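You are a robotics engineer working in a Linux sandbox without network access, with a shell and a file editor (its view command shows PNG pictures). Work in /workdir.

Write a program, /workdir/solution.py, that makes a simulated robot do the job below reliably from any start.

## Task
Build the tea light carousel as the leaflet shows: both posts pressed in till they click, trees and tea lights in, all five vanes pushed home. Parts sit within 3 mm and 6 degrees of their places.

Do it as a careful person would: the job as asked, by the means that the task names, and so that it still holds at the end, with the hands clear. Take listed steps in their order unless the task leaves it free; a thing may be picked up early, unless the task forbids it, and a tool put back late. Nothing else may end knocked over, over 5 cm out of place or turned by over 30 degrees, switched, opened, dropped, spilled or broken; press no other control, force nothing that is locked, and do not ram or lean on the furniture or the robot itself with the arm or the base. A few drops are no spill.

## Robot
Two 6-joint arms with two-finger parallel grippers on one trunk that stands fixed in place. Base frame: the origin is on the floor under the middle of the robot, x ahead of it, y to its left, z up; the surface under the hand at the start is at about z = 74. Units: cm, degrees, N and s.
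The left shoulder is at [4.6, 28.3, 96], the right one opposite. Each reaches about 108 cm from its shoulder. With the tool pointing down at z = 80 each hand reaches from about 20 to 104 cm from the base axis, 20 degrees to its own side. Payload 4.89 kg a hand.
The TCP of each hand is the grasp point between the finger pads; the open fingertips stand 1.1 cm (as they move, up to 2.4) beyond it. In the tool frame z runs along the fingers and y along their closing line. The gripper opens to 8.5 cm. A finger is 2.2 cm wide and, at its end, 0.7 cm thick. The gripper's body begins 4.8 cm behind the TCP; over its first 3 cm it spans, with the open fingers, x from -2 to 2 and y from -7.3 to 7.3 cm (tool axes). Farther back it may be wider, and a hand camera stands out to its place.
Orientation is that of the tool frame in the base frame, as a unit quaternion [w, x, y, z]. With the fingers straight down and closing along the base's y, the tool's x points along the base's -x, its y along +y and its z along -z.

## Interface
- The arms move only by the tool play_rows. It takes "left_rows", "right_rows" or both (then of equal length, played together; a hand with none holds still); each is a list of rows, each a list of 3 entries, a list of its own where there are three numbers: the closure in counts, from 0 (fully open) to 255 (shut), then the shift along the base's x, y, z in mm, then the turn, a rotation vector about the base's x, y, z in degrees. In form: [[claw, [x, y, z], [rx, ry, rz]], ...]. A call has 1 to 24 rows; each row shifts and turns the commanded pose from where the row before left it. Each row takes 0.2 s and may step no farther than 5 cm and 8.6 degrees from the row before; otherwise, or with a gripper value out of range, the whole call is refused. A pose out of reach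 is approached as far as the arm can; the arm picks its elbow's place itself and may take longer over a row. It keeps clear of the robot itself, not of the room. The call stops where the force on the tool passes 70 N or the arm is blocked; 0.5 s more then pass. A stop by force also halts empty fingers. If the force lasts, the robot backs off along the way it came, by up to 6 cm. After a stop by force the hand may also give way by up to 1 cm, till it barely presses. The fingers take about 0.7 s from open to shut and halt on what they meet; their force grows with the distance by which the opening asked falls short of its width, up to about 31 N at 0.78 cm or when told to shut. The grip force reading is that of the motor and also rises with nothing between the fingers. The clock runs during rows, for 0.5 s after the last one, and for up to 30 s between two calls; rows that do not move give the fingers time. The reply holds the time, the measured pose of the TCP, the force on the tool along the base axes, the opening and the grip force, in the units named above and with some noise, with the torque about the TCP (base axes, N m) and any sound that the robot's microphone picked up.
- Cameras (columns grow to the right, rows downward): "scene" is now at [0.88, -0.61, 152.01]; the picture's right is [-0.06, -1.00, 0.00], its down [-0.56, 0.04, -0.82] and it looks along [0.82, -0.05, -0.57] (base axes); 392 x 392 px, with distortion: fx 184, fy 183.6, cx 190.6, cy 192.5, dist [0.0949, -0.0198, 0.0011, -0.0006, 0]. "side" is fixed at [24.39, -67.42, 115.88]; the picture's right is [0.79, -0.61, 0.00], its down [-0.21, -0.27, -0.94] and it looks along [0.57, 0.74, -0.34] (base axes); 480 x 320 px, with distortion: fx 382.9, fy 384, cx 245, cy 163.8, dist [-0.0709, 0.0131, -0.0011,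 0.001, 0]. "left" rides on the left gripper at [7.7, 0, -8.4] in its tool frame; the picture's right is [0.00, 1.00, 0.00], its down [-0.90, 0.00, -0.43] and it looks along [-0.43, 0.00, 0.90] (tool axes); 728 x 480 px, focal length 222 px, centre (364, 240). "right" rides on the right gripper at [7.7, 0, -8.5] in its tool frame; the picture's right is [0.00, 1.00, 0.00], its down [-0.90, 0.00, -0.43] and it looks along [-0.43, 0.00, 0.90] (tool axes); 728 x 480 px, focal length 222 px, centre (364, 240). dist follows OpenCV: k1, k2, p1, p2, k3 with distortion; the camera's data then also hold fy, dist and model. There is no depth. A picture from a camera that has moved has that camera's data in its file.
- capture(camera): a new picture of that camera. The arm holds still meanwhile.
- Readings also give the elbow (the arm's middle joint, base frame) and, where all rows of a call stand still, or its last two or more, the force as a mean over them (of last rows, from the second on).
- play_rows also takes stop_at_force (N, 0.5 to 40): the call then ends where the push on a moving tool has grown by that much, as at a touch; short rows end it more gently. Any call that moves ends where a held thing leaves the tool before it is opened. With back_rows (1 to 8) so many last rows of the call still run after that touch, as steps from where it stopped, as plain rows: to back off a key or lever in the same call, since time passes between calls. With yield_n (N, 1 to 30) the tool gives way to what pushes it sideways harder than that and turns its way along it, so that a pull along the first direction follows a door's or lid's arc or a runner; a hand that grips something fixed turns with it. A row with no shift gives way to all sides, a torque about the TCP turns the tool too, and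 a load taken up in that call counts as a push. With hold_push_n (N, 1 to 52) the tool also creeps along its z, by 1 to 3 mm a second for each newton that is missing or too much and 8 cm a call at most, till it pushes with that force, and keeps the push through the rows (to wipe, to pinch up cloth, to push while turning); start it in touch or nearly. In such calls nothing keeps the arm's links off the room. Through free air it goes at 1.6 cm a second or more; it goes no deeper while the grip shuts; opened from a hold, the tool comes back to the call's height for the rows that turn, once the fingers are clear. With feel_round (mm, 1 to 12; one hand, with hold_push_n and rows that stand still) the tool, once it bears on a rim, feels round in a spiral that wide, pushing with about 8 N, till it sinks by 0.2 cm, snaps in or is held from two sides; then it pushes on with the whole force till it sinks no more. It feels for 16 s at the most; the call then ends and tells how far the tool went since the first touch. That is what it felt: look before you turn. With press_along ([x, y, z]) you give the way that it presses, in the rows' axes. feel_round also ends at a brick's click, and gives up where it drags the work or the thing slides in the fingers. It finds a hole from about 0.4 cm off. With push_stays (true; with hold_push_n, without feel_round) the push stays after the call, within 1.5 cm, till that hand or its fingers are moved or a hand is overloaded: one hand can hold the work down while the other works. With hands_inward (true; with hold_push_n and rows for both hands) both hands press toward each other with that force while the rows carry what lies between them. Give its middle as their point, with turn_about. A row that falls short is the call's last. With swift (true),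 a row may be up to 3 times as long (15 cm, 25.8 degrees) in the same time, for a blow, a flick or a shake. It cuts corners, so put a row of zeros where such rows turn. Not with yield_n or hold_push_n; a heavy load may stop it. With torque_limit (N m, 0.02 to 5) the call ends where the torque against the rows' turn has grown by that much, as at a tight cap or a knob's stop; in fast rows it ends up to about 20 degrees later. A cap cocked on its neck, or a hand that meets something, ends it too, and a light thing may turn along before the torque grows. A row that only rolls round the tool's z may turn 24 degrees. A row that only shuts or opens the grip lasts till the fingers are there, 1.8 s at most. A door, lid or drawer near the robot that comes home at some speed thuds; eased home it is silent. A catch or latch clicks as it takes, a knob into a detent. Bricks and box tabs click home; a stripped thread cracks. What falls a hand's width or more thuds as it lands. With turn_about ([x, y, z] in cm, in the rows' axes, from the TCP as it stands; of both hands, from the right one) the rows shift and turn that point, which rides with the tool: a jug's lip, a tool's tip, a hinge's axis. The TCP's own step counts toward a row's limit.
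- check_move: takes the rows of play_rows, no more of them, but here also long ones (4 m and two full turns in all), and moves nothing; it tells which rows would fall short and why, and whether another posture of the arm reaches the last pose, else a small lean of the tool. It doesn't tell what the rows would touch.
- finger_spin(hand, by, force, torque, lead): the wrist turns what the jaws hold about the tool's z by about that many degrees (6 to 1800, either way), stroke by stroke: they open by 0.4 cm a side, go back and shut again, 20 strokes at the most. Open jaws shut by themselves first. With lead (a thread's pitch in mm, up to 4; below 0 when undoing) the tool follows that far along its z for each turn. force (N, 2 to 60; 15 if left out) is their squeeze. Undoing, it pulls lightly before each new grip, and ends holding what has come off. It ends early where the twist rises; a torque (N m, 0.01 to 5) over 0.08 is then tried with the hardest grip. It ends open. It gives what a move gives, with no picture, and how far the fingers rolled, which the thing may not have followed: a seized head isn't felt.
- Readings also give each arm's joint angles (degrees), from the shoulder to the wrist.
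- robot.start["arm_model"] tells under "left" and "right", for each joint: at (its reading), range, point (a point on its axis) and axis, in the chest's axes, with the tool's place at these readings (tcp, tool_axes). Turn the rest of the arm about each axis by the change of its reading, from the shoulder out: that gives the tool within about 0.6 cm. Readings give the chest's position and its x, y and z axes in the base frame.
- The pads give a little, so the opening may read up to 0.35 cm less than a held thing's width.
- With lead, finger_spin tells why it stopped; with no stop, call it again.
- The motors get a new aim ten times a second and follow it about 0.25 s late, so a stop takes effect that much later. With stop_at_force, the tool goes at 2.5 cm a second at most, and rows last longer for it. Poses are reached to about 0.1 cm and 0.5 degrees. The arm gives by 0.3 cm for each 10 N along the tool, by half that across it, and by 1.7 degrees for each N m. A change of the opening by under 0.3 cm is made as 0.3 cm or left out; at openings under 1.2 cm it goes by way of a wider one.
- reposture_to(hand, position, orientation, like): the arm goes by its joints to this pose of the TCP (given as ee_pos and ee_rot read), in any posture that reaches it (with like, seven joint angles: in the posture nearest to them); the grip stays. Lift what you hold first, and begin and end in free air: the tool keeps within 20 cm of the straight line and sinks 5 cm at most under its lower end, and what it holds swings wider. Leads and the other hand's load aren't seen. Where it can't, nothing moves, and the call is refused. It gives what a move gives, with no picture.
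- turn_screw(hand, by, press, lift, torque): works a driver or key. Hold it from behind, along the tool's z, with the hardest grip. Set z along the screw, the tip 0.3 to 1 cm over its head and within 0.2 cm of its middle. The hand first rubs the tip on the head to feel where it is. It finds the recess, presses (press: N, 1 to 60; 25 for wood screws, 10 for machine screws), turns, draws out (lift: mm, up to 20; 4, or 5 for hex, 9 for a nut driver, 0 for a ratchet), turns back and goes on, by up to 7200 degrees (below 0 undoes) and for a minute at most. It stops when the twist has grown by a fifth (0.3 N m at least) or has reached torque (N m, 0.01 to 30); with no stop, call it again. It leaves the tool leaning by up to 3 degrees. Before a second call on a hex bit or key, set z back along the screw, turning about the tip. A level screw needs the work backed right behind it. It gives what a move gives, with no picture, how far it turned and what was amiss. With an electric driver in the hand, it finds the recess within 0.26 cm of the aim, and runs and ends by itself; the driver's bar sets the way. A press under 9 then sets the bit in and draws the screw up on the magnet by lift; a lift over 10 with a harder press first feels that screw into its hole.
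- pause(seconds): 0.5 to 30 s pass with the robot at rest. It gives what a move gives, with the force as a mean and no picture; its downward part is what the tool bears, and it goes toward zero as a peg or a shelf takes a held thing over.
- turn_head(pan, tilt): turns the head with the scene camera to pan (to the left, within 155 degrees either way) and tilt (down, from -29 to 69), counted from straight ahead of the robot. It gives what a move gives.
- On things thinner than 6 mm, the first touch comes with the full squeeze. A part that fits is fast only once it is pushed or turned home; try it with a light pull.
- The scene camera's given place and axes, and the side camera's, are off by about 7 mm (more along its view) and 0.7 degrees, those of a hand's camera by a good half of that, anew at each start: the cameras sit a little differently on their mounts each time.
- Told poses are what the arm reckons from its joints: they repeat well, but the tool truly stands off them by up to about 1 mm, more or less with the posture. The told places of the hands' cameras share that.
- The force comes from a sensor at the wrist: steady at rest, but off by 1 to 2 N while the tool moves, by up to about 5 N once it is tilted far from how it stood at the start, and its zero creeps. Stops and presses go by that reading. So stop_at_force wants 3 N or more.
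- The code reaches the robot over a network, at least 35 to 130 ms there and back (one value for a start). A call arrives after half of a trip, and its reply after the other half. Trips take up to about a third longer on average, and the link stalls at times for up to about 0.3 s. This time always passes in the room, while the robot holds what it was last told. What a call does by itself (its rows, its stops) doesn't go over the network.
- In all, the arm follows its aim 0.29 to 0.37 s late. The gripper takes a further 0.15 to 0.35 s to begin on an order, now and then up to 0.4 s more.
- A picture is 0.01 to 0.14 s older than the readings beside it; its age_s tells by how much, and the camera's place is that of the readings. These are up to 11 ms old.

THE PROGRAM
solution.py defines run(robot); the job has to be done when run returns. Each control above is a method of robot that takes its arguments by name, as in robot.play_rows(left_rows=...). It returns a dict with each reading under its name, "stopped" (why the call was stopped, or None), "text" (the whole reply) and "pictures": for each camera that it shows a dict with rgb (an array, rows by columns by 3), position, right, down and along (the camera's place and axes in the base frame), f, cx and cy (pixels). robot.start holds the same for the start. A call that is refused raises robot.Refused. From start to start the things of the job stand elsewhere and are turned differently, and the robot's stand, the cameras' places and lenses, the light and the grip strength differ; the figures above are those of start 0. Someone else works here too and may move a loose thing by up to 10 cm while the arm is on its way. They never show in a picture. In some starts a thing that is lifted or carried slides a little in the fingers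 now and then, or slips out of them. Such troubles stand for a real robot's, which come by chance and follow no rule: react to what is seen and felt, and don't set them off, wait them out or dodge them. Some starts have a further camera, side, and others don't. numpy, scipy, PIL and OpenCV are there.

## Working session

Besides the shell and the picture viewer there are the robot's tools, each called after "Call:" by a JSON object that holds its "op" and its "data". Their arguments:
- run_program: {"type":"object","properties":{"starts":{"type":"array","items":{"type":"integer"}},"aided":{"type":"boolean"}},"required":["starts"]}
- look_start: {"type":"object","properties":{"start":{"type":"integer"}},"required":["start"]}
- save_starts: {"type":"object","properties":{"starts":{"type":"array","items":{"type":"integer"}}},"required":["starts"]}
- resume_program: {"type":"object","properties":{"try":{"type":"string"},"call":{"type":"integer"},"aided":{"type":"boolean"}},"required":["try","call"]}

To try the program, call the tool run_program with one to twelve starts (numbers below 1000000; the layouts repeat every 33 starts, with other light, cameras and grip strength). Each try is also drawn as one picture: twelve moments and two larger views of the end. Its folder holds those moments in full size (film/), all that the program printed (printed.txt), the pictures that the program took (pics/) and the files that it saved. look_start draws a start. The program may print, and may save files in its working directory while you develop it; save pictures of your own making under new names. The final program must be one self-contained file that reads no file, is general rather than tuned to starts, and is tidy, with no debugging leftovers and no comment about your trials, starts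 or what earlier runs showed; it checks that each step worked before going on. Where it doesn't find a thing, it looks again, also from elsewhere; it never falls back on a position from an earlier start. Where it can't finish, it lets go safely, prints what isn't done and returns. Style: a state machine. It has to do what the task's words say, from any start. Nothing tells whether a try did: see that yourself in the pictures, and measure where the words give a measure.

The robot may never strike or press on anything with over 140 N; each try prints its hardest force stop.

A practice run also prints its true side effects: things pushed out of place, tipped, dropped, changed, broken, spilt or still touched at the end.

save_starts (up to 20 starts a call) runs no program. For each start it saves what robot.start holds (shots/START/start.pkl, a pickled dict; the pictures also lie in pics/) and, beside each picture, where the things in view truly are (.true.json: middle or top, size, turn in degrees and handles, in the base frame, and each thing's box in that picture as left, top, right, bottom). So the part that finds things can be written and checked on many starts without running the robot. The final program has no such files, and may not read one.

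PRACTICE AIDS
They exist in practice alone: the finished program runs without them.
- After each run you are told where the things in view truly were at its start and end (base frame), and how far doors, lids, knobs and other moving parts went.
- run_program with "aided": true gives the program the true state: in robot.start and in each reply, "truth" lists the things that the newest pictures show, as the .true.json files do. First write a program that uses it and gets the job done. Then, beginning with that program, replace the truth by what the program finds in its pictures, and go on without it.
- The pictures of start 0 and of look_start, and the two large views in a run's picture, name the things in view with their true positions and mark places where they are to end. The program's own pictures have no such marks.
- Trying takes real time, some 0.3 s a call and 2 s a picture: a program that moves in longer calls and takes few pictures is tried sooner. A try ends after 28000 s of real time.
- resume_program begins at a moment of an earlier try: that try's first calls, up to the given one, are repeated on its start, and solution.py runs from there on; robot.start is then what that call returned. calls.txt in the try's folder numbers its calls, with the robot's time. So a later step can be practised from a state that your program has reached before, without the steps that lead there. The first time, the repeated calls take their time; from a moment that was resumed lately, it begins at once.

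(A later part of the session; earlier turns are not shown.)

```bash
cd /workdir/src; cat f_arm.py
```

```text
# --------------------------------------------------------------------------- the arm

FULL_WIDTH = 8.5
LINK_RADIUS = 5.2
ROUTE_GAP = 1.6            # wanted between the arm and anything else, away from a route's ends
ROUTE_HEIGHT = 8.0         # wanted between the TCP and the mat, away from a route's ends
LIGHT_PUSH = 1.2           # the loose base stands firm against this force at the hub
PARK = np.array([44.0, 44.0, 104.0])


class Setback(Exception):
    """A step went wrong in a way that calls for a fresh look."""


class Dropped(Setback):
    """The part has left the fingers."""


class Arm:
    """One arm: its moves, its fingers and its camera."""

    def __init__(self, robot, hand, room):
        self.robot, self.hand, self.room = robot, hand, room
        self.side = 1 if hand == "left" else -1
        self.kinematics = Kinematics(robot.start, hand)
        self.eye = Eye()
        self.reading = robot.start
        self.aim = self.pose
        self.claw = 0
        self.held = None
        self.in_hand = None
        self.clicked = False

    @property
    def pose(self):
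        w, x, y, z = self.reading[self.hand + "_ee_rot"]
        return frame(Rotation.from_quat([x, y, z, w]).as_matrix(), self.reading[self.hand + "_ee_pos"])

    @property
    def width(self):
        return self.reading[self.hand + "_width"]

    @property
    def force(self):
        return np.array(self.reading.get(self.hand + "_mean force", self.reading[self.hand + "_force"]))

    def play(self, poses, still=0, touch=None):
        """Plays a row for each pose. Tells whether the tool got there without the touch that was looked out for."""
        poses = list(poses)
        poses += [poses[-1] if poses else self.aim] * still
        options = {"stop_at_force": touch} if touch else {}
        for first in range(0, len(poses), 24):
            chain = [self.aim] + poses[first:first + 24]
            rows = [[self.claw, (10 * (B[:3, 3] - A[:3, 3])).tolist(), turn_of(B[:3, :3] @ A[:3, :3].T).tolist()]
                    for A, B in zip(chain, chain[1:])]
            self.reading = self.robot.play_rows(**{self.hand + "_rows": rows}, **options)
            self.aim = chain[-1]
            self.clicked |= any(row.startswith("heard") and ("snap" in row or "click" in row) for row in self.reading["text"].splitlines())
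            stopped = self.reading["stopped"]
            if stopped or apart(self.aim, self.pose)[0] > 2.5:
                way = unit(chain[-1][:3, 3] - chain[0][:3, 3])
                self.aim = shifted(self.aim, way * (way @ (self.pose - self.aim)[:3, 3])) if touch else self.pose
            if self.held and ("left the tool" in (stopped or "") or self.width < HOLDS[self.held.kind].least):
                raise Dropped(f"the {self.held.kind} slipped out of the fingers")
            if stopped and not touch:
                raise Setback(stopped)
            if stopped:
                return False
        return True

    def arrive(self, poses, touch=None):
        """Like play, for poses that end in free air: it makes sure that the tool stands at the last one."""
        for _ in range(3):
            if not self.play(poses, still=2, touch=touch):
                return False
            distance, angle = apart(poses[-1], self.pose)
            if distance < 0.14 and angle < 0.8:
                self.aim = blend(self.aim, self.pose, 0.3)
                break
            self.aim = self.pose
            poses = line(self.aim, poses[-1], 1.0)
        if distance > 0.5 or angle > 2.5:
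            raise Setback("the arm did not get where it was sent")
        return True

    def slide(self, goal, step=1.0):
        self.arrive(line(self.aim, goal, step))

    def feel(self, goal, step, touch):
        """Moves straight toward goal; tells whether it got there without meeting anything."""
        return self.play(line(self.aim, goal, step), touch=touch)

    def probe(self, goal, step, rest):
        """Moves toward goal till a light resistance is met; the force is weighed against rest after each step."""
        way = unit((goal - self.aim)[:3, 3])
        for pose in line(self.aim, goal, step):
            if (rest - self.force) @ way < LIGHT_PUSH:
                self.play([pose], still=2)

    def relax(self):
        """Stops pushing on what the tool bears on."""
        self.play(line(self.aim, self.pose, 0.5))

    def set_fingers(self, width):
        self.claw = int(np.clip(round((FULL_WIDTH - width) * 30), 0, 255))

    def grip(self, width):
        self.set_fingers(width)
        self.play([], still=2)

    def picture(self):
        return View(self.robot.capture(camera=self.hand)["pictures"][self.hand], self.eye, self.width)

    def judge(self, poses, width, skip=(), load=None):
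        """For tool poses: the postures, the margin of reach, and the gap to each obstacle.

        load is a part's shape and its pose in the tool frame.
        """
        balls = gripper_balls(width)
        balls[:, 3] += np.where(balls[:, 2] < fingertip(width) - 3.5, 0.4, 0)
        if load:
            shape, in_hand = load
            balls = np.vstack([balls, np.column_stack([carry(in_hand, shape.balls[:, :3]), shape.balls[:, 3]])])
        q, reach = self.kinematics.solve(poses)
        joints = self.kinematics.place(q)[1]
        links = np.concatenate([joints, (joints[..., 1:, :] + joints[..., :-1, :]) / 2], -2)
        centres = np.concatenate([balls[:, :3] @ np.swapaxes(poses[..., :3, :3], -1, -2) + poses[..., None, :3, 3], links], -2)
        radii = np.concatenate([balls[:, 3], np.full(links.shape[-2], LINK_RADIUS)])
        other_hand = np.linalg.norm(centres[..., :2] - PARK[:2] * [1, -self.side], axis=-1) - radii - 16
        return q, np.minimum(reach, other_hand.min(-1)), self.room.gaps(centres, radii, skip)

    def leg(self, A, B):
        """Poses from A to B with the TCP on the straight line and the wrist's joints turning evenly."""
        distance, angle = apart(A, B)
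        (a, b), _ = self.kinematics.solve(np.array([A, B]))
        if angle < 20 and abs(a[5] - b[5]) < 120:
            return np.array(line(A, B, 1.0))
        shares = np.linspace(0, 1, 2 + int(max(distance, np.abs(b - a)[[0, 3, 4, 5]].sum() / 3.5)))[1:, None]
        poses = self.kinematics.place(a + shares * (b - a))[0]
        poses[:, :3, 3] = A[:3, 3] + shares * (B[:3, 3] - A[:3, 3])
        poses[-1] = B
        return poses

    def route(self, goal, width):
        """The shortest of some simple ways to goal that keeps clear of everything, as legs of poses with their gaps."""
        skip = (self.held,)
        load = self.held and (self.held.shape, self.in_hand)
        ends = np.array([self.aim, goal])
        _, end_reach, end_gaps = self.judge(ends, width, skip, load)
        end_gaps = np.minimum(0.7 * end_gaps, end_gaps - 0.1)
        gates = []
        for end in ends:
            home = unit((self.kinematics.shoulder - end[:3, 3]) * [1, 1, 0])
            offsets = [rise * UP + back * home for rise, back in
                       ((0, 0), (2, 0), (4, 0), (8, 0), (14, 0), (21, 0), (4, 4), (9, 7), (16, 10), (23, 12), (1, 8), (4, 16), (0, 24))]
            gates.append([shifted(end, offset) for offset in offsets + [-6 * end[:3, 2], -12 * end[:3, 2]]])
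        judged = {}

        def clear_leg(key, A, B):
            if key not in judged:
                poses = self.leg(A, B)
                _, reach, gaps = self.judge(poses, width, skip, load)
                away = np.linalg.norm(poses[:, None, :3, 3] - ends[:, :3, 3], axis=2)
                wanted = np.minimum((end_gaps[:, None] + 0.2 * away).min(2), ROUTE_GAP)
                lowest = np.minimum((ends[:, 2, 3] - 0.5 + 0.4 * away).min(1), self.room.mat + ROUTE_HEIGHT)
                good = np.all(gaps >= wanted) and np.all(poses[:, 2, 3] > lowest) and reach.min() > min(0.1, end_reach.min() - 0.1)
                judged[key] = (poses, gaps.min(0)) if good else None
            return judged[key]

        def length(pair):
            stops = np.array([ends[0], gates[0][pair[0]], gates[1][pair[1]], ends[1]])[:, :3, 3]
            return np.linalg.norm(np.diff(stops, axis=0), axis=1).sum()

        for i, j in sorted(np.ndindex(len(gates[0]), len(gates[1])), key=length):
            legs = [((i, None), ends[0], gates[0][i])] * (i > 0) + [((None, j), gates[1][j], ends[1])] * (j > 0)
            legs.append(((i, j), gates[0][i], gates[1][j]))
            if all(clear_leg(*leg) for leg in legs):
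                return [judged[key] for key in ((i, None), (i, j), (None, j)) if key in judged]
        return None

    def travel(self, goal):
        """Goes to goal by a clear route, slowly where it is close to something. Tells whether there is a route."""
        legs = self.route(goal, self.width if self.held else max(self.width, FULL_WIDTH - self.claw / 30))
        if not legs:
            return False
        rows, last = [], self.aim
        for poses, gaps in legs:
            steps = np.clip(1.3 * gaps, 1.0, 3.2 if self.held else 4.6)
            for pose, following, step in zip(poses, poses[1:], steps):
                distance, angle = apart(last, following)
                if distance > step or angle > 8.4:
                    rows += line(last, pose, 4.9, 8.5)
                    last = pose
            rows += line(last, poses[-1], 4.9, 8.5) + [poses[-1]]
            last = poses[-1]
        self.arrive(rows[:-1])
        return True

    def park(self):
        goal = frame(tool_turn(0, 10), PARK * [1, self.side, 1])
        self.set_fingers(FULL_WIDTH)
        if apart(self.aim, goal)[0] > 1.0 and not self.travel(goal):
            raise Setback(f"the {self.hand} arm has no clear way back")

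    def picture_from(self, poses):
        """A list with a picture from the first of these tool poses that can be reached, or an empty one."""
        _, reach, gaps = self.judge(np.array(poses), FULL_WIDTH)
        for pose in np.array(poses)[(reach > 0.5) & (gaps.min(0) > 2.2)]:
            if self.travel(pose):
                return [self.picture()]
        return []

    def look(self, spots, distance, count=2, skip=(), slant=38.0, rolling=False):
        """Pictures of some spots from about that distance and slant, each from another side."""
        middle = spots.mean(0)
        ahead = heading(middle - self.kinematics.shoulder)
        turns = np.array([tool_turn(ahead + yaw, pitch, roll) for yaw in range(-75, 76, 25)
                          for pitch in range(0, 61, 15) for roll in (0, -75, 75, -150, 150)])
        ranges = np.repeat(distance * np.array([1.0, 1.25, 1.6]), len(turns))
        turns = np.tile(turns, (3, 1, 1))
        sights = turns @ turn([0, -11, 0])[:, 2]
        eyes = middle - ranges[:, None] * sights
        poses = np.array([frame(R, eye - R @ MOUNT[:3, 3]) for R, eye in zip(turns, eyes)])
        q, reach, gaps = self.judge(poses, FULL_WIDTH)
        lines = spots[:, None, None] + np.arange(1.0, 12.0, 0.8)[:, None] * unit(eyes - spots[:, None])[:, :, None]
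        hidden = np.mean(self.room.gaps(lines, 0.0, skip).min(0) < 0.25, 0)
        cost = 3 * (ranges / distance - 1) + 5 * hidden + np.abs(np.degrees(np.arccos(-sights[:, 2])) - slant) / 30
        cost[(reach < 0.8) | (gaps.min(0) < 2.2)] = np.inf
        self.set_fingers(FULL_WIDTH)
        views = []
        for _ in range(count + 6):
            best = np.argmin(cost + np.abs(q - self.kinematics.solve(self.aim)[0]).sum(1) / 300)
            if len(views) == count or np.isinf(cost[best]):
                break
            if self.travel(poses[best]):
                if self.width < FULL_WIDTH - 0.3:
                    self.grip(FULL_WIDTH)
                views.append(self.picture())
                cost += 3 * np.exp(-np.degrees(np.arccos(np.clip(sights @ sights[best], -1, 1))) / 30)
                cost += 4 * rolling * np.exp(-np.abs(q[:, 5] - q[best, 5]) / 50)
            cost[best] = np.inf
        return views
```

Call:
{"op": "run_program", "data": {"starts": [0,1,5,22,23,9], "aided": true}}

```text
start 0: the program ran to its end; ended at 1809 s after 909 calls; force stops 0; side effects: none; picture: runs/044_start0/film.png
truly, at the start (base frame, cm): carousel turntable middle [73.7, 25.9, 76.5], turned 100.0 degrees; wooden tree middle [78.0, 34.0, 77.5], turned 178.0 degrees; beeswax tea light middle [68.4, -19.0, 75.7], turned -90.0 degrees; wooden tree middle [82.0, 16.9, 77.5], turned 5.0 degrees; beeswax tea light middle [75.2, -38.1, 75.4], turned 61.0 degrees; carousel bridge middle [64.9, -6.7, 75.4], turned -107.0 degrees; carousel spindle middle [90.4, 26.0, 82.4], turned -90.0 degrees; carousel hub middle [79.6, -14.5, 75.9], turned -176.0 degrees; carousel vane middle [89.7, -17.5, 75.7], turned 0.0 degrees; carousel vane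 middle [89.7, -24.5, 75.7], turned 0.0 degrees; carousel vane middle [89.7, -31.5, 75.7], turned 0.0 degrees; carousel vane middle [78.7, -24.5, 75.7], turned 0.0 degrees; carousel vane middle [78.7, -31.5, 75.7], turned 0.0 degrees; carousel post middle [90.4, 33.0, 81.7], turned -90.0 degrees; carousel post middle [90.4, 19.0, 81.7], turned -90.0 degrees; carousel project board middle [80.4, 0.0, 75.1], turned -90.0 degrees
truly, at the end (base frame, cm): carousel turntable middle [84.0, 0.0, 78.6], turned 94.0 degrees; wooden tree middle [84.1, -2.9, 80.5], turned 135.0 degrees; beeswax tea light middle [90.8, 0.0, 77.7], turned -79.0 degrees; wooden tree middle [83.8, 2.9, 80.5], turned -1.0 degrees; beeswax tea light middle [77.0, 0.1, 77.7], turned 112.0 degrees; carousel bridge middle [83.9, -0.1, 88.4], turned -90.0 degrees; carousel spindle middle [83.8, -0.1, 86.2], turned -117.0 degrees; carousel hub middle [83.6, -0.2, 93.4], turned -5.0 degrees; carousel vane middle [84.8, -5.5, 93.1], turned -78.0 degrees; carousel vane middle [79.0, -2.9, 93.0], turned -150.0 degrees; carousel vane middle [89.0, -0.7, 93.3], turned -6.0 degrees; carousel vane middle [79.6, 3.4, 93.2], turned 137.0 degrees; carousel vane middle [85.8, 4.7, 93.3], turned 65.0 degrees; carousel post middle [83.9, -7.2, 82.4], turned -114.0 degrees; carousel post middle [84.0, 7.2, 82.4], turned -93.0 degrees
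miss tree; miss tree; TRANSPORT: the spindle slipped out of the fingers
the carousel is built
calls 909 sim 1809 real 2625

start 1: the program ran to its end; ended at 1045 s after 494 calls; force stops 0; side effects: none; picture: runs/044_start1/film.png
truly, at the start (base frame, cm): carousel turntable middle [72.8, 26.1, 76.5], turned -74.0 degrees; wooden tree middle [85.5, 43.5, 74.9], turned -39.0 degrees; beeswax tea light middle [71.4, -18.5, 75.7], turned -16.0 degrees; wooden tree middle [81.5, 17.4, 77.5], turned 31.0 degrees; beeswax tea light middle [74.2, -37.7, 75.5], turned -87.0 degrees; carousel bridge middle [62.6, 6.8, 75.2], turned -84.0 degrees; carousel spindle middle [90.4, 26.0, 82.4], turned -90.0 degrees; carousel hub middle [80.7, -15.9, 75.9], turned -1.0 degrees; carousel vane middle [89.7, -17.5, 75.7], turned 0.0 degrees; carousel vane middle [89.7, -24.5, 75.7], turned 0.0 degrees; carousel vane middle [89.7, -31.5, 75.7], turned 0.0 degrees; carousel vane middle [78.7, -24.5, 75.7], turned 0.0 degrees; carousel vane middle [78.7, -31.5, 75.7], turned 0.0 degrees; carousel post middle [90.4, 33.0, 81.7], turned -90.0 degrees; carousel post middle [90.4, 19.0, 81.7], turned -90.0 degrees
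truly, at the end (base frame, cm): carousel turntable middle [83.9, 0.0, 78.6], turned -95.0 degrees; wooden tree middle [83.6, -2.9, 80.5], turned 98.0 degrees; beeswax tea light middle [71.4, -18.5, 75.7], turned -16.0 degrees; wooden tree middle [85.9, 0.8, 79.6], turned 41.0 degrees; beeswax tea light middle [74.2, -37.8, 75.4], turned -87.0 degrees; carousel bridge middle [62.6, 6.8, 75.2], turned -84.0 degrees; carousel spindle middle [90.4, 26.0, 82.4], turned -90.0 degrees; carousel hub middle [80.7, -15.9, 75.9], turned -1.0 degrees; carousel vane middle [89.7, -17.5, 75.7], turned 0.0 degrees; carousel vane middle [89.7, -24.5, 75.7], turned 0.0 degrees; carousel vane middle [89.7, -31.5, 75.7], turned 0.0 degrees; carousel vane middle [78.7, -24.5, 75.7], turned 0.0 degrees; carousel vane middle [78.7, -31.5, 75.7], turned 0.0 degrees; carousel post middle [90.4, 33.0, 81.7], turned -90.0 degrees; carousel post middle [90.4, 19.0, 81.7], turned -90.0 degrees; carousel base middle [83.9, 0.0, 76.4], turned -90.0 degrees
IDENTIFY: not found: bridge
IDENTIFY: not found: bridge
miss turntable; miss turntable; miss turntable; miss turntable; miss turntable; miss turntable; miss turntable; miss turntable; miss turntable; miss turntable; miss turntable; miss turntable; miss turntable; miss turntable; miss turntable; miss turntable; miss turntable; miss turntable; miss turntable; miss turntable; miss turntable; miss turntable; INSERT: the turntable does not go in
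CHECK: the tree is not in its place
IDENTIFY: not found: bridge
CHOOSE: there is no way to fit a tree
CHOOSE: there is no way to fit a tree
CHOOSE: there is no way to fit a tree
CHOOSE: there is no way to fit a tree
too long
calls 494 sim 1045 real 1512

start 5: the program ran to its end; ended at 1328 s after 711 calls; force stops 0; side effects: none; picture: runs/044_start5/film.png
truly, at the start (base frame, cm): carousel turntable middle [79.6, 6.3, 76.5], turned 13.0 degrees; wooden tree middle [86.1, 25.3, 77.5], turned -5.0 degrees; beeswax tea light middle [71.3, -24.8, 75.7], turned -137.0 degrees; wooden tree middle [73.6, 17.7, 77.5], turned 24.0 degrees; beeswax tea light middle [80.2, -48.8, 75.2], turned -159.0 degrees; carousel bridge middle [67.0, -6.5, 75.4], turned 80.0 degrees; carousel spindle middle [90.4, 16.0, 82.4], turned -90.0 degrees; carousel hub middle [79.7, -24.5, 75.9], turned -32.0 degrees; carousel vane middle [89.7, -27.5, 75.7], turned 0.0 degrees; carousel vane middle [89.7, -34.5, 75.7], turned 0.0 degrees; carousel vane middle [89.7, -41.5, 75.7], turned 0.0 degrees; carousel vane middle [78.7, -34.5, 75.7], turned 0.0 degrees; carousel vane middle [78.7, -41.5, 75.7], turned 0.0 degrees; carousel post middle [90.4, 23.0, 81.7], turned -90.0 degrees; carousel post middle [90.4, 9.0, 81.7], turned -90.0 degrees; carousel project board middle [80.4, -10.0, 75.1], turned -90.0 degrees
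truly, at the end (base frame, cm): carousel turntable middle [83.9, -10.0, 78.6], turned 99.0 degrees; wooden tree middle [84.4, -12.8, 80.5], turned -41.0 degrees; beeswax tea light middle [77.0, -10.0, 77.7], turned -127.0 degrees; wooden tree middle [83.4, -7.2, 80.5], turned 4.0 degrees; beeswax tea light middle [90.8, -10.0, 77.7], turned -125.0 degrees; carousel bridge middle [83.9, -10.0, 88.4], turned 90.0 degrees; carousel spindle middle [84.0, -9.9, 86.2], turned -117.0 degrees; carousel hub middle [84.2, -9.8, 93.4], turned 128.0 degrees; carousel vane middle [87.3, -5.4, 93.1], turned 54.0 degrees; carousel vane middle [89.3, -11.4, 93.1], turned -18.0 degrees; carousel vane middle [79.1, -11.5, 93.3], turned -162.0 degrees; carousel vane middle [80.9, -5.4, 93.2], turned 126.0 degrees; carousel vane middle [84.2, -15.3, 93.3], turned -90.0 degrees; carousel post middle [83.9, -2.8, 82.4], turned -103.0 degrees; carousel post middle [83.9, -17.2, 82.4], turned -102.0 degrees
miss tree; miss tree; miss vane; miss vane; miss vane; miss vane; miss vane; miss vane; miss vane; the carousel is built
calls 711 sim 1328 real 1953

start 22: the program ran to its end; ended at 923 s after 435 calls; force stops 0; side effects: none; picture: runs/044_start22/film.png
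truly, at the start (base frame, cm): carousel turntable middle [74.4, 19.0, 76.8], turned -90.0 degrees; wooden tree middle [78.3, 34.4, 77.5], turned 141.0 degrees; beeswax tea light middle [67.0, -10.8, 75.7], turned -158.0 degrees; wooden tree middle [75.5, 26.6, 77.5], turned -134.0 degrees; beeswax tea light middle [67.1, -22.4, 75.7], turned -40.0 degrees; carousel bridge middle [63.2, 15.1, 75.4], turned -80.0 degrees; carousel spindle middle [90.4, 26.0, 82.4], turned -90.0 degrees; carousel hub middle [100.4, -34.4, 75.0], turned -15.0 degrees; carousel vane middle [89.7, -17.5, 75.7], turned 0.0 degrees; carousel vane middle [89.7, -24.5, 75.7], turned 0.0 degrees; carousel vane middle [89.7, -31.5, 75.7], turned 0.0 degrees; carousel vane middle [78.7, -24.5, 75.7], turned 0.0 degrees; carousel vane middle [78.7, -31.5, 75.7], turned 0.0 degrees; carousel post middle [90.4, 33.0, 81.7], turned -90.0 degrees; carousel post middle [90.4, 19.0, 81.7], turned -90.0 degrees; carousel base middle [83.9, 0.0, 76.4], turned -90.0 degrees
truly, at the end (base frame, cm): carousel turntable middle [83.9, 0.1, 78.6], turned -87.0 degrees; wooden tree middle [84.1, -2.8, 80.5], turned 107.0 degrees; beeswax tea light middle [90.7, 0.0, 77.7], turned -155.0 degrees; wooden tree middle [83.8, 2.9, 80.5], turned -158.0 degrees; beeswax tea light middle [77.0, 0.0, 77.7], turned -25.0 degrees; carousel bridge middle [63.2, 15.1, 75.4], turned -80.0 degrees; carousel spindle middle [90.4, 26.0, 82.4], turned -90.0 degrees; carousel hub middle [100.4, -34.4, 75.0], turned -15.0 degrees; carousel vane middle [89.7, -17.5, 75.7], turned 0.0 degrees; carousel vane middle [89.7, -24.5, 75.7], turned 0.0 degrees; carousel vane middle [89.7, -31.5, 75.7], turned 0.0 degrees; carousel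 vane middle [78.7, -24.5, 75.7], turned 0.0 degrees; carousel vane middle [78.7, -31.5, 75.7], turned 0.0 degrees; carousel post middle [83.9, 7.2, 82.4], turned -110.0 degrees; carousel post middle [83.9, -7.2, 82.4], turned -104.0 degrees; carousel base middle [83.9, 0.0, 76.4], turned -90.0 degrees
IDENTIFY: not found: bridge
IDENTIFY: not found: bridge
CHOOSE: no bridge was found
IDENTIFY: not found: bridge
CHOOSE: no bridge was found
CHOOSE: no bridge was found
CHOOSE: no bridge was found
CHOOSE: no bridge was found
too long
calls 435 sim 923 real 1181

start 23: the program ran to its end; ended at 1445 s after 726 calls; force stops 0; side effects: none; picture: runs/044_start23/film.png
truly, at the start (base frame, cm): carousel turntable middle [79.4, 29.0, 76.8], turned -90.0 degrees; wooden tree middle [86.3, 52.1, 74.9], turned 162.0 degrees; beeswax tea light middle [69.4, -3.1, 75.7], turned 45.0 degrees; wooden tree middle [87.0, 28.1, 77.5], turned 103.0 degrees; beeswax tea light middle [91.7, -27.5, 75.5], turned -1.0 degrees; carousel bridge middle [72.9, 10.0, 75.4], turned -90.0 degrees; carousel spindle middle [95.4, 36.0, 82.4], turned -90.0 degrees; carousel hub middle [79.3, -6.1, 75.9], turned -84.0 degrees; carousel vane middle [94.7, -7.5, 75.7], turned 0.0 degrees; carousel vane middle [94.7, -14.5, 75.7], turned 0.0 degrees; carousel vane middle [94.7, -21.5, 75.7], turned 0.0 degrees; carousel vane middle [83.7, -14.5, 75.7], turned 0.0 degrees; carousel vane middle [83.7, -21.5, 75.7], turned 0.0 degrees; carousel post middle [95.4, 43.0, 81.7], turned -90.0 degrees; carousel post middle [95.4, 29.0, 81.7], turned -90.0 degrees; carousel project board middle [85.4, 10.0, 75.1], turned -90.0 degrees
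truly, at the end (base frame, cm): carousel turntable middle [88.8, 10.1, 78.6], turned -84.0 degrees; wooden tree middle [88.6, 12.9, 80.5], turned 45.0 degrees; beeswax tea light middle [95.8, 10.0, 77.7], turned 59.0 degrees; wooden tree middle [89.2, 7.2, 80.5], turned 83.0 degrees; beeswax tea light middle [81.9, 10.1, 77.7], turned 53.0 degrees; carousel bridge middle [88.9, 10.0, 88.4], turned -90.0 degrees; carousel spindle middle [89.0, 10.0, 86.2], turned 166.0 degrees; carousel hub middle [89.1, 9.8, 93.4], turned 58.0 degrees; carousel vane middle [94.3, 8.4, 93.0], turned -16.0 degrees; carousel vane middle [89.4, 4.4, 93.1], turned -88.0 degrees; carousel vane middle [84.1, 7.9, 93.3], turned -160.0 degrees; carousel vane middle [85.8, 14.0, 93.3], turned 128.0 degrees; carousel vane middle [92.2, 14.4, 93.2], turned 56.0 degrees; carousel post middle [88.9, 2.9, 82.4], turned -116.0 degrees; carousel post middle [88.9, 17.3, 82.4], turned -101.0 degrees
miss turntable; miss turntable; miss tree; miss tree; miss tree; miss tree; miss tree; miss bridge; miss bridge; miss hub; miss hub; miss vane; miss vane; miss vane; the carousel is built
calls 726 sim 1445 real 2127

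start 9: the program ran to its end; ended at 1122 s after 561 calls; force stops 0; side effects: none; picture: runs/044_start9/film.png
truly, at the start (base frame, cm): carousel turntable middle [77.4, 18.5, 76.7], turned 92.0 degrees; wooden tree middle [76.1, 35.1, 77.5], turned 109.0 degrees; beeswax tea light middle [62.6, -25.4, 75.4], turned 62.0 degrees; wooden tree middle [76.6, 27.0, 77.5], turned -123.0 degrees; beeswax tea light middle [91.0, -38.1, 75.4], turned 148.0 degrees; carousel bridge middle [65.5, 11.1, 75.4], turned 89.0 degrees; carousel spindle middle [90.4, 26.0, 82.4], turned -90.0 degrees; carousel hub middle [79.3, -14.8, 75.9], turned 39.0 degrees; carousel vane middle [89.7, -17.5, 75.7], turned 0.0 degrees; carousel vane middle [89.7, -24.5, 75.7], turned 0.0 degrees; carousel vane middle [89.7, -31.5, 75.7], turned 0.0 degrees; carousel vane middle [78.7, -24.5, 75.7], turned 0.0 degrees; carousel vane middle [78.7, -31.5, 75.7], turned 0.0 degrees; carousel post middle [90.4, 33.0, 81.7], turned -90.0 degrees; carousel post middle [90.4, 19.0, 81.7], turned -90.0 degrees
truly, at the end (base frame, cm): carousel turntable middle [83.9, 0.0, 78.6], turned 91.0 degrees; wooden tree middle [83.9, 2.9, 80.5], turned 81.0 degrees; beeswax tea light middle [77.0, -0.1, 77.7], turned 75.0 degrees; wooden tree middle [83.9, -2.9, 80.5], turned -144.0 degrees; beeswax tea light middle [90.7, -0.1, 77.7], turned -165.0 degrees; carousel bridge middle [83.8, -0.1, 88.4], turned 90.0 degrees; carousel spindle middle [91.3, 25.2, 82.4], turned -90.0 degrees; carousel hub middle [79.3, -14.8, 75.9], turned 39.0 degrees; carousel vane middle [89.7, -17.5, 75.7], turned 0.0 degrees; carousel vane middle [89.7, -24.5, 75.7], turned 0.0 degrees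; carousel vane middle [89.7, -31.5, 75.7], turned 0.0 degrees; carousel vane middle [78.7, -24.5, 75.7], turned 0.0 degrees; carousel vane middle [78.7, -31.5, 75.7], turned 0.0 degrees; carousel post middle [83.8, -7.2, 82.4], turned -113.0 degrees; carousel post middle [83.9, 7.2, 82.4], turned -102.0 degrees; carousel project board middle [80.4, 0.0, 75.1], turned -90.0 degrees
miss tree; miss tree; miss light; miss light; miss light; miss light; miss light; miss light; CHECK: the light is not in its place
CHOOSE: there is no way to fit a bridge
FIND: the spindle is not where it was
FIND: the spindle is not where it was
FIND: the spindle is not where it was
CHOOSE: no spindle was found
CHOOSE: there is no way to fit a spindle
too long
calls 561 sim 1122 real 1519
```

```bash
cd /workdir/src; cat e_room.py d_find.py; cat t_find.py
```

```text
# --------------------------------------------------------------------------- the room

TABLE_HEIGHT = 74.0
SIDE_ROOM = 68.0           # the arms stay within this distance of the board's middle, sideways
FAR = 4.0                  # gaps wider than this are all alike


def disc(radius):
    size = 2 * round(radius / Votes.STEP) + 1
    return cv2.getStructuringElement(cv2.MORPH_ELLIPSE, (size, size))


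def tidied(mask, close, clear):
    """The mask with its gaps filled and its specks removed, up to the given radii."""
    mask = cv2.morphologyEx(mask.astype(np.uint8), cv2.MORPH_CLOSE, disc(close))
    return cv2.morphologyEx(mask, cv2.MORPH_OPEN, disc(clear)) > 0


def nearest(views, spot):
    return sorted(views, key=lambda view: np.linalg.norm(view.pose[:3, 3] - spot))[:4]


class Room:
    """Where the table, the board, the kit's parts and the clutter round them are."""

    def __init__(self):
        self.table, self.table_edge = TABLE_HEIGHT, 0.0
        self.board = None
        self.parts = []
        self.phantoms = []    # what a close look has shown to be no part
        self.clutter, self.clutter_corner = np.full((1, 1, 1), np.inf), np.zeros(3)

    @property
    def mat(self):
        return self.table + MAT_RISE

    def others(self, *parts):
        return [part for part in self.parts if part not in parts]

    def find_board(self, views):
        """Looks for a blue rectangle of the mat's size; tells whether there is one."""
        votes = Votes(views, (35, -90, self.mat), (125, 90, self.mat + 0.1), within=80.0)
        labels, count = ndimage.label(tidied(votes.level(self.mat)[BLUE] > 0.45, 1.2, 0.8))
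        for label in range(1, count + 1):
            corners = cv2.boxPoints(cv2.minAreaRect(np.argwhere(labels == label).astype(np.float32))) * Votes.STEP
            short, long = sorted((corners[1] - corners[0], corners[2] - corners[1]), key=np.linalg.norm)
            if np.all(np.abs(np.linalg.norm([short, long], axis=1) - 2 * MAT_HALF) < 4.0):
                self.board = Thing("board", yawed(wrap(heading(long) - 90, 180), votes.low + [*corners.mean(0), 0]))
                return True
        return False

    def votes_round_board(self, views, height, within):
        middle = self.board.pose[:3, 3]
        for view in views:
            view.overlook_rim(self.board)
        return Votes(views, middle - [28, 58, MAT_RISE], middle + [32, 58, height], within)

    def map_clutter(self, views):
        """Notes the table's near edge, the racks on the board and the bulky things beside it."""
        votes = self.votes_round_board(views, 3.0, 75.0)
        shape = votes.seen.shape
        ground = votes.places(np.arange(votes.seen.size).reshape(shape)[..., 0])
        local = carry(inverse(self.board.pose), ground)[..., :2]
        on_board = np.all(np.abs(local) < MAT_HALF + BOARD_RIM, -1)
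        before = (np.abs(local[..., 1]) < MAT_HALF[1]) & (local[..., 0] < 0) & ~on_board
        bare = votes.level(self.table)[DULL] > 0.6
        rows = np.flatnonzero(before.sum(1) > 50)
        rows = rows[(bare & before).sum(1)[rows] > 0.45 * before.sum(1)[rows]]
        self.table_edge = min(ground[rows, 0, 0].min(initial=np.inf), ground[on_board, 0].min()) - 0.5
        racks = tidied(votes.level(self.mat + RACK_RISE - 0.3)[BROWN] > 0.45, 1.2, 0.8) & on_board
        plain = np.maximum(*(votes.level(z)[[BLUE, DULL]].sum(0) for z in (self.table + 0.4, self.table + 2.4)))
        beside = ~on_board & (ground[..., 0] > self.table_edge + 8) & (votes.seen[..., 2] >= 3)
        heaps = tidied((plain < 0.25) & beside, 1.2, 2.8)
        heaps = ndimage.distance_transform_edt(ndimage.binary_fill_holes(heaps)) * Votes.STEP
        tops = np.where(heaps > 0, self.table + 2 + 2.5 * heaps, np.where(racks, self.mat + RACK_RISE, 0))
        solid = votes.low[2] + Votes.STEP * np.arange(80) < tops[..., None]
        self.clutter = ndimage.distance_transform_edt(~solid, Votes.STEP).astype(np.float32) - Votes.STEP / 2
        self.clutter_corner = votes.low

    def clutter_distance(self, points):
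        cells = np.moveaxis((points - self.clutter_corner) / Votes.STEP, -1, 0)
        return ndimage.map_coordinates(self.clutter, cells, order=1, mode="constant", cval=99.0)

    def gaps(self, points, radii, skip=()):
        """How far sets of balls with centres (..., n, 3) stay from each obstacle, as an array (obstacle, ...)."""
        ahead, above = self.table_edge - points[..., 0], points[..., 2] - self.table
        table = np.hypot(np.maximum(ahead, 0), np.maximum(above, 0)) + np.minimum(np.maximum(ahead, above), 0)
        gaps = [table - radii, self.clutter_distance(points) - radii]
        if self.board:
            gaps.append(SIDE_ROOM - np.abs(points[..., 1] - self.board.pose[1, 3]) - radii)
            gaps += [thing.clearance(points, radii, FAR) for thing in [self.board] + self.others(*skip)]
        return np.minimum([gap.min(-1) for gap in gaps], FAR)

    def settle(self, part, views):
        """Fits a loose part to the views, and gives the share of its edges that are seen."""
        pose, support = settle(part.kind, part.pose, views, self.others(part))
        if part.kind == "spindle" and pose[2, 2] > 0.9 and pose[2, 3] < self.mat + 2.8:
            pose = shifted(pose, (self.mat - pose[2, 3]) * pose[:3, 2] / pose[2, 2])    # the rack hides its foot
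        part.pose = pose
        return support

    def could_hold(self, part):
        """Whether a part can really be where it seems to be: at rest, and not in the place of something else."""
        balls = part.shape.balls
        centres = carry(part.pose, balls[:, :3])
        bottom = np.min(centres[:, 2] - balls[:, 3]) - self.table
        local = carry(inverse(self.board.pose), centres)
        on_rim = (np.abs(np.max(np.abs(local[:, :2]) - MAT_HALF, 1) - BOARD_RIM / 2) < 1.0) & (local[:, 2] < 0.9)
        if not -1.0 < bottom < 5.5 or part.middle[0] < self.table_edge - 1 or on_rim.mean() > 0.8:
            return False
        if self.clutter_distance(part.middle[None])[0] < -0.15:
            return False
        return not any(np.mean(other.clearance(centres, balls[:, 3]) < -0.55) > 0.25
                       or np.linalg.norm(other.middle - part.middle) < 1.2 for other in self.parts)

    def identify(self, kind, count, votes, views):
        """Adds up to count parts of a kind, those that both colours and edges speak for, and gives them."""
        found, doubtful = [], []

        def accept(part):
            if len(found) < count and self.could_hold(part):
                found.append(part)
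                self.parts.append(part)

        for pose in votes.search(kind):
            if len(found) == count or len(doubtful) > 14:
                break
            part = Thing(kind, pose)
            if self.could_hold(part):
                middle = part.middle
                support = self.settle(part, nearest(views, middle)) * (np.linalg.norm(part.middle - middle) < 3.5)
                support *= 0.8 ** sum(other.kind == kind and np.linalg.norm(other.middle - middle) < 2.5 for other in self.phantoms)
                if support > CERTAIN:
                    accept(part)
                else:
                    doubtful.append((support, part))
        for support, part in sorted(doubtful, key=lambda candidate: -candidate[0]):
            if support > RECOGNISED:
                accept(part)
        return found


# --------------------------------------------------------------------------- finding things

def circle(radius, z, count, at=(0.0, 0.0)):
    phi = np.linspace(0, 2 * np.pi, count, endpoint=False)
    return [(at[0] + radius * np.cos(a), at[1] + radius * np.sin(a), z) for a in phi]


def lattice(xs, ys, zs):
    return [(x, y, z) for x in xs for y in ys for z in zs]


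def leanings(tilts, step):
    """Turns that lean an upright thing by each tilt toward all sides, about step degrees apart."""
    return [turn([0, 0, yaw]) @ turn([0, tilt, 0]) for tilt in tilts
            for yaw in np.linspace(0, 360, max(1, round(360 / step * np.sin(np.radians(tilt)))), endpoint=False)]


def attitudes(yaws, pitches, rolls):
    return [turn([0, 0, yaw]) @ turn([0, pitch, 0]) @ turn([roll, 0, 0]) for yaw in yaws for pitch in pitches for roll in rolls]


class Pattern:
    """How a part shows in colour: groups of points on it and beside it, and the ways in which it may lie."""

    def __init__(self, anchor, turns, on, beside):
        self.anchor, self.turns, self.key = np.array(anchor, float), np.array(turns), on[0][0]
        groups = [(c, p, 1 / len(on)) for c, p in on] + [(c, p, -0.8 / len(beside)) for c, p in beside]
        self.points = np.vstack([points for _, points, _ in groups])
        self.colours = np.concatenate([[colour] * len(points) for colour, points, _ in groups])
        self.weights = np.concatenate([[share / len(points)] * len(points) for _, points, share in groups])
        self.coloured = self.points[self.weights > 0]


PATTERNS = {
    "base": Pattern((0, 0, 0.6), attitudes(range(0, 180, 4), [0], [0]),
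                    [(YELLOW, circle(0.5, 0.6, 4) + circle(1.5, 0.2, 8, (CUP_SPAN, 0)) + circle(1.5, 0.2, 8, (-CUP_SPAN, 0))),
                     (WOOD, circle(3.0, 0, 8) + circle(2.8, 0, 8, (0, 5.5)) + circle(2.8, 0, 8, (0, -5.5)))],
                    [(WOOD, circle(10.0, 0, 20)), (YELLOW, circle(2.7, 0.2, 8, (CUP_SPAN, 0)) + circle(2.7, 0.2, 8, (-CUP_SPAN, 0)))]),
    "turntable": Pattern((2.0, 0, 0.6), attitudes(range(0, 360, 90), [-12, 0, 12], [-12, 0, 12]),
                         [(WHITE, circle(2.0, 0.6, 6) + circle(3.7, 0.6, 14))],
                         [(WHITE, circle(4.8, 0.6, 16) + circle(0.6, 2.0, 4))]),
    "tree": Pattern((0, 0, 2.0), leanings([0, 20, 40, 60, 80, 98], 12),
                    [(GREEN, circle(0.7, 1.1, 6) + circle(0.4, 2.2, 4) + lattice([0], [0], [1.0, 3.0, 3.6, 4.2]))],
                    [(GREEN, circle(1.6, 1.2, 6) + circle(1.3, 2.9, 6) + circle(0.9, 4.3, 6) + circle(0.7, 0.1, 6))]),
    "light": Pattern((0, 0, 1.5), leanings([0, 14, 28], 14),
                     [(YELLOW, circle(0.7, 1.5, 4) + circle(1.4, 1.5, 10))], [(YELLOW, circle(2.3, 1.5, 12))]),
    "post": Pattern((0, 0, 6.7), leanings([0, 6, 14, 25, 40, 55, 65, 73, 81, 89], 7),
                    [(RED, lattice([0], [0], np.linspace(1.6, 11.8, 12)))],
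                    [(RED, [p for z in (3, 6.7, 10.4) for p in circle(1.3, z, 4)] + lattice([0], [0], [0.2, 0.7, 12.7, 13.2]))]),
    "spindle": Pattern((0, 0, 7.5), leanings([0, 5, 11, 20, 35, 50, 62, 70, 77, 84, 90], 6),
                       [(WOOD, lattice([0], [0], np.linspace(0.6, 14.6, 12)))],
                       [(WOOD, [p for z in (2.5, 7.5, 12.5) for p in circle(1.1, z, 4)] + lattice([0], [0], [-0.9, -0.5, 15.5, 15.9]))]),
    "bridge": Pattern((3.6, 0, 0.7), attitudes(range(0, 180, 5), [-14, -7, 0, 7, 14], [-22, 0, 22]),
                      [(WOOD, lattice([-8.2, -5.5, -3.5, -1.5, 1.5, 3.5, 5.5, 8.2], [-0.85, 0.85], [0.7]))],
                      [(WOOD, lattice([-7, -3.5, 0, 3.5, 7], [-1.9, 1.9], [0.9]) + lattice([-9.3, 9.3], [-0.8, 0, 0.8], [0.9]))]),
    "hub": Pattern((0, 0, 1.7), leanings([0, 14, 28], 14),
                   [(WOOD, circle(1.0, 1.7, 4) + circle(2.1, 1.7, 10))],
                   [(WOOD, circle(3.2, 1.8, 14) + circle(2.1, 3.0, 6))]),
    "vane": Pattern((7.4, 0, 0), attitudes(range(0, 360, 10), [-30, -15, 0, 15, 30], [-30, 0, 30]),
                    [(RED, lattice([7.0, 7.8], [-1.3, 0, 1.3], [0])),
                     (WOOD, lattice([4.5, 6.0], [-1.3, 1.3], [0]) + lattice([2.2], [-0.8, 0.8], [0]) + [(0.6, 0, 0)])],
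                    [(RED, lattice([6.0, 8.8], [-1.2, 1.2], [0]) + lattice([7.4], [-2.4, 2.4], [0])),
                     (WOOD, lattice([3.0, 5.5], [-2.3, 2.3], [0]) + lattice([0.6], [-1.2, 1.2], [0]))]),
}


class Votes:
    """For each cell of a box of space: the share of the views within some distance that see each colour there."""

    STEP = 0.4

    def __init__(self, views, low, high, within):
        self.low = np.asarray(low, float)
        x, y, z = np.ix_(*(np.arange(a, b, self.STEP, dtype=np.float32) for a, b in zip(low, high)))
        counts = np.zeros((UNSEEN, x.size, y.size, z.size), np.uint8)
        for view in views:
            u, v, w = ((row[0] * x + row[3]) + row[1] * y + row[2] * z for row in inverse(view.pose)[:3].astype(np.float32))
            near = (u * u + v * v + w * w < within ** 2) & (w > 1)
            scale = np.float32(view.f) / np.maximum(w, 1)
            u, v = (scale * a + np.float32(c) for a, c in zip((u, v), view.centre))
            paints = cv2.remap(view.paints, u.reshape(x.size, -1), v.reshape(x.size, -1), cv2.INTER_NEAREST, borderValue=UNSEEN)
            paints = np.where(near, paints.reshape(w.shape), UNSEEN)
            for colour in range(UNSEEN):
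                counts[colour] += paints == colour
        self.seen = counts.sum(0, dtype=np.uint8)
        self.shares = counts / np.maximum(self.seen, 2).astype(np.float32)

    def places(self, cells):
        return self.low + self.STEP * np.stack(np.unravel_index(cells, self.seen.shape), -1)

    def level(self, z):
        """The shares of the layer of cells at height z."""
        return self.shares[..., int(round((z - self.low[2]) / self.STEP))]

    def search(self, kind):
        """Yields poses for the places that match the kind's pattern, the best first."""
        pattern, shares = PATTERNS[kind], self.shares.ravel()
        strides = np.array(self.seen.strides) // self.seen.itemsize
        cells = np.flatnonzero(self.shares[pattern.key] > 0.55)
        best, which = np.zeros(len(cells)), np.zeros(len(cells), int)
        gate = np.flatnonzero(pattern.weights > 0)[[0, -1]]
        for index, R in enumerate(pattern.turns):
            offsets = np.round((pattern.points - pattern.anchor) @ R.T / self.STEP).astype(int) @ strides
            offsets += pattern.colours * self.seen.size
            hopeful = np.flatnonzero(shares.take(cells[:, None] + offsets[gate], mode="clip").sum(1) > 0.7)
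            scores = shares.take(cells[hopeful, None] + offsets, mode="clip") @ pattern.weights
            better = scores > best[hopeful]
            best[hopeful[better]], which[hopeful[better]] = scores[better], index
        turns = pattern.turns[which]
        origins = self.places(cells) - turns @ pattern.anchor
        middles = origins + turns @ pattern.coloured.mean(0)
        while best.max(initial=0) > 0.25:
            i = best.argmax()
            yield frame(turns[i], origins[i])
            best[np.linalg.norm(middles - middles[i], axis=1) < 1.9] = 0


LYING_TILT = {"tree": 99.0, "post": 90.0, "spindle": 90.0}
SLID = [frame(None, z * UP) for z in (0, -1, 1, -2, 2)]
LOOKALIKES = {"turntable": [yawed(spin) for spin in range(0, 180, 20)], "hub": [yawed(spin) for spin in range(0, 72, 12)],
              "post": SLID + [frame(turn([180, 0, 0]), POST_LENGTH * UP)], "spindle": SLID}
RECOGNISED, CERTAIN = 0.45, 0.62


def likely_poses(kind, pose):
    """The pose itself, and those that the part's colours can be mistaken for."""
    middle, axis = PATTERNS[kind].coloured.mean(0), pose[:3, 2]
    tilt = angle_between(axis, UP)
    axes = [UP] if tilt > 4 else []
    if kind in LYING_TILT and tilt > 15:
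        axes += [turn([0, 0, heading(axis) + side]) @ turn([0, LYING_TILT[kind], 0]) @ UP for side in (0, -25, 25, 180)]
    turns = [swing(axis, other) @ pose[:3, :3] for other in axes]
    return [pose] + [frame(R, carry(pose, middle) - R @ middle) for R in turns]


def best_fit(shape, guesses, views, prior, sigmas, others):
    return max((fit(shape, guess, views, prior, sigmas, others) for guess in guesses), key=lambda result: result[1])


def settle(kind, rough, views, others):
    """Fits a roughly known part to the views; gives its pose and the share of its edges that are seen there."""
    pose, support = best_fit(SHAPES[kind], likely_poses(kind, rough), views, leeway(0.7, 12.0), WIDE, others)
    if kind in LOOKALIKES and support > 0.3:
        guesses = [pose @ change for change in LOOKALIKES[kind]]
        return best_fit(SHAPES[kind], guesses, views, leeway((0.1, 0.1, 0.5), 2.0, 10.0, pose), WIDE[2:], others)
    return pose, support
exec(open('/workdir/src/dev.py').read())
N=dict(base=1,turntable=1,bridge=1,hub=1,vane=5,tree=2,light=2,post=2,spindle=1)
for s in map(int,sys.argv[2:]):
    eyes,V,tr=load(s,cal=int(sys.argv[1])); vs=[v for n,v in V.items() if n[0]=='s']
    t=time.time(); room=Room(); ok=room.find_board(vs); votes=room.votes_round_board(vs,19,46); room.map_clutter(vs)
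    out='%d board %s yaw %.1f edge %.1f %.1fs:'%(s,(room.board.pose[:2,3]-[80.4,0]-BOARD[s]).round(2),heading(room.board.pose[:3,0]),room.table_edge-room.board.pose[0,3],time.time()-t)
    for k in N:
        f=room.identify(k,N[k],votes,vs); out+=' '+k[:3]
        for p in f:
            m=p.middle; c=[x for x in tr if k in x['name'] and np.linalg.norm(m-x['centre'])<2.5]
            out+=' %.1f'%np.linalg.norm(m-c[0]['centre'])+(' t%.0f/%d'%(p.tilt,c[0]['tilt']) if abs(p.tilt-c[0]['tilt'])>5 else '') if c else ' GHOST'+str(m.round().astype(int))
        if len(f)<N[k]: out+=' MISSING'
    print(out,'%.0fs'%(time.time()-t))
    h=(room.clutter<0).sum(2)*0.4; cv2.imwrite('/workdir/v/clut%d.png'%s,cv2.resize(cv2.applyColorMap(np.clip(h*20,0,255).astype(np.uint8),cv2.COLORMAP_TURBO)[::-1,::-1],None,fx=1.2,fy=1.2,interpolation=0))
    if int(sys.argv[1]): pickle.dump((room.table_edge,room.board.pose,room.clutter,room.clutter_corner,[(p.kind,p.pose) for p in room.parts]),open('/workdir/v/room%d.pkl'%s,'wb'))
```

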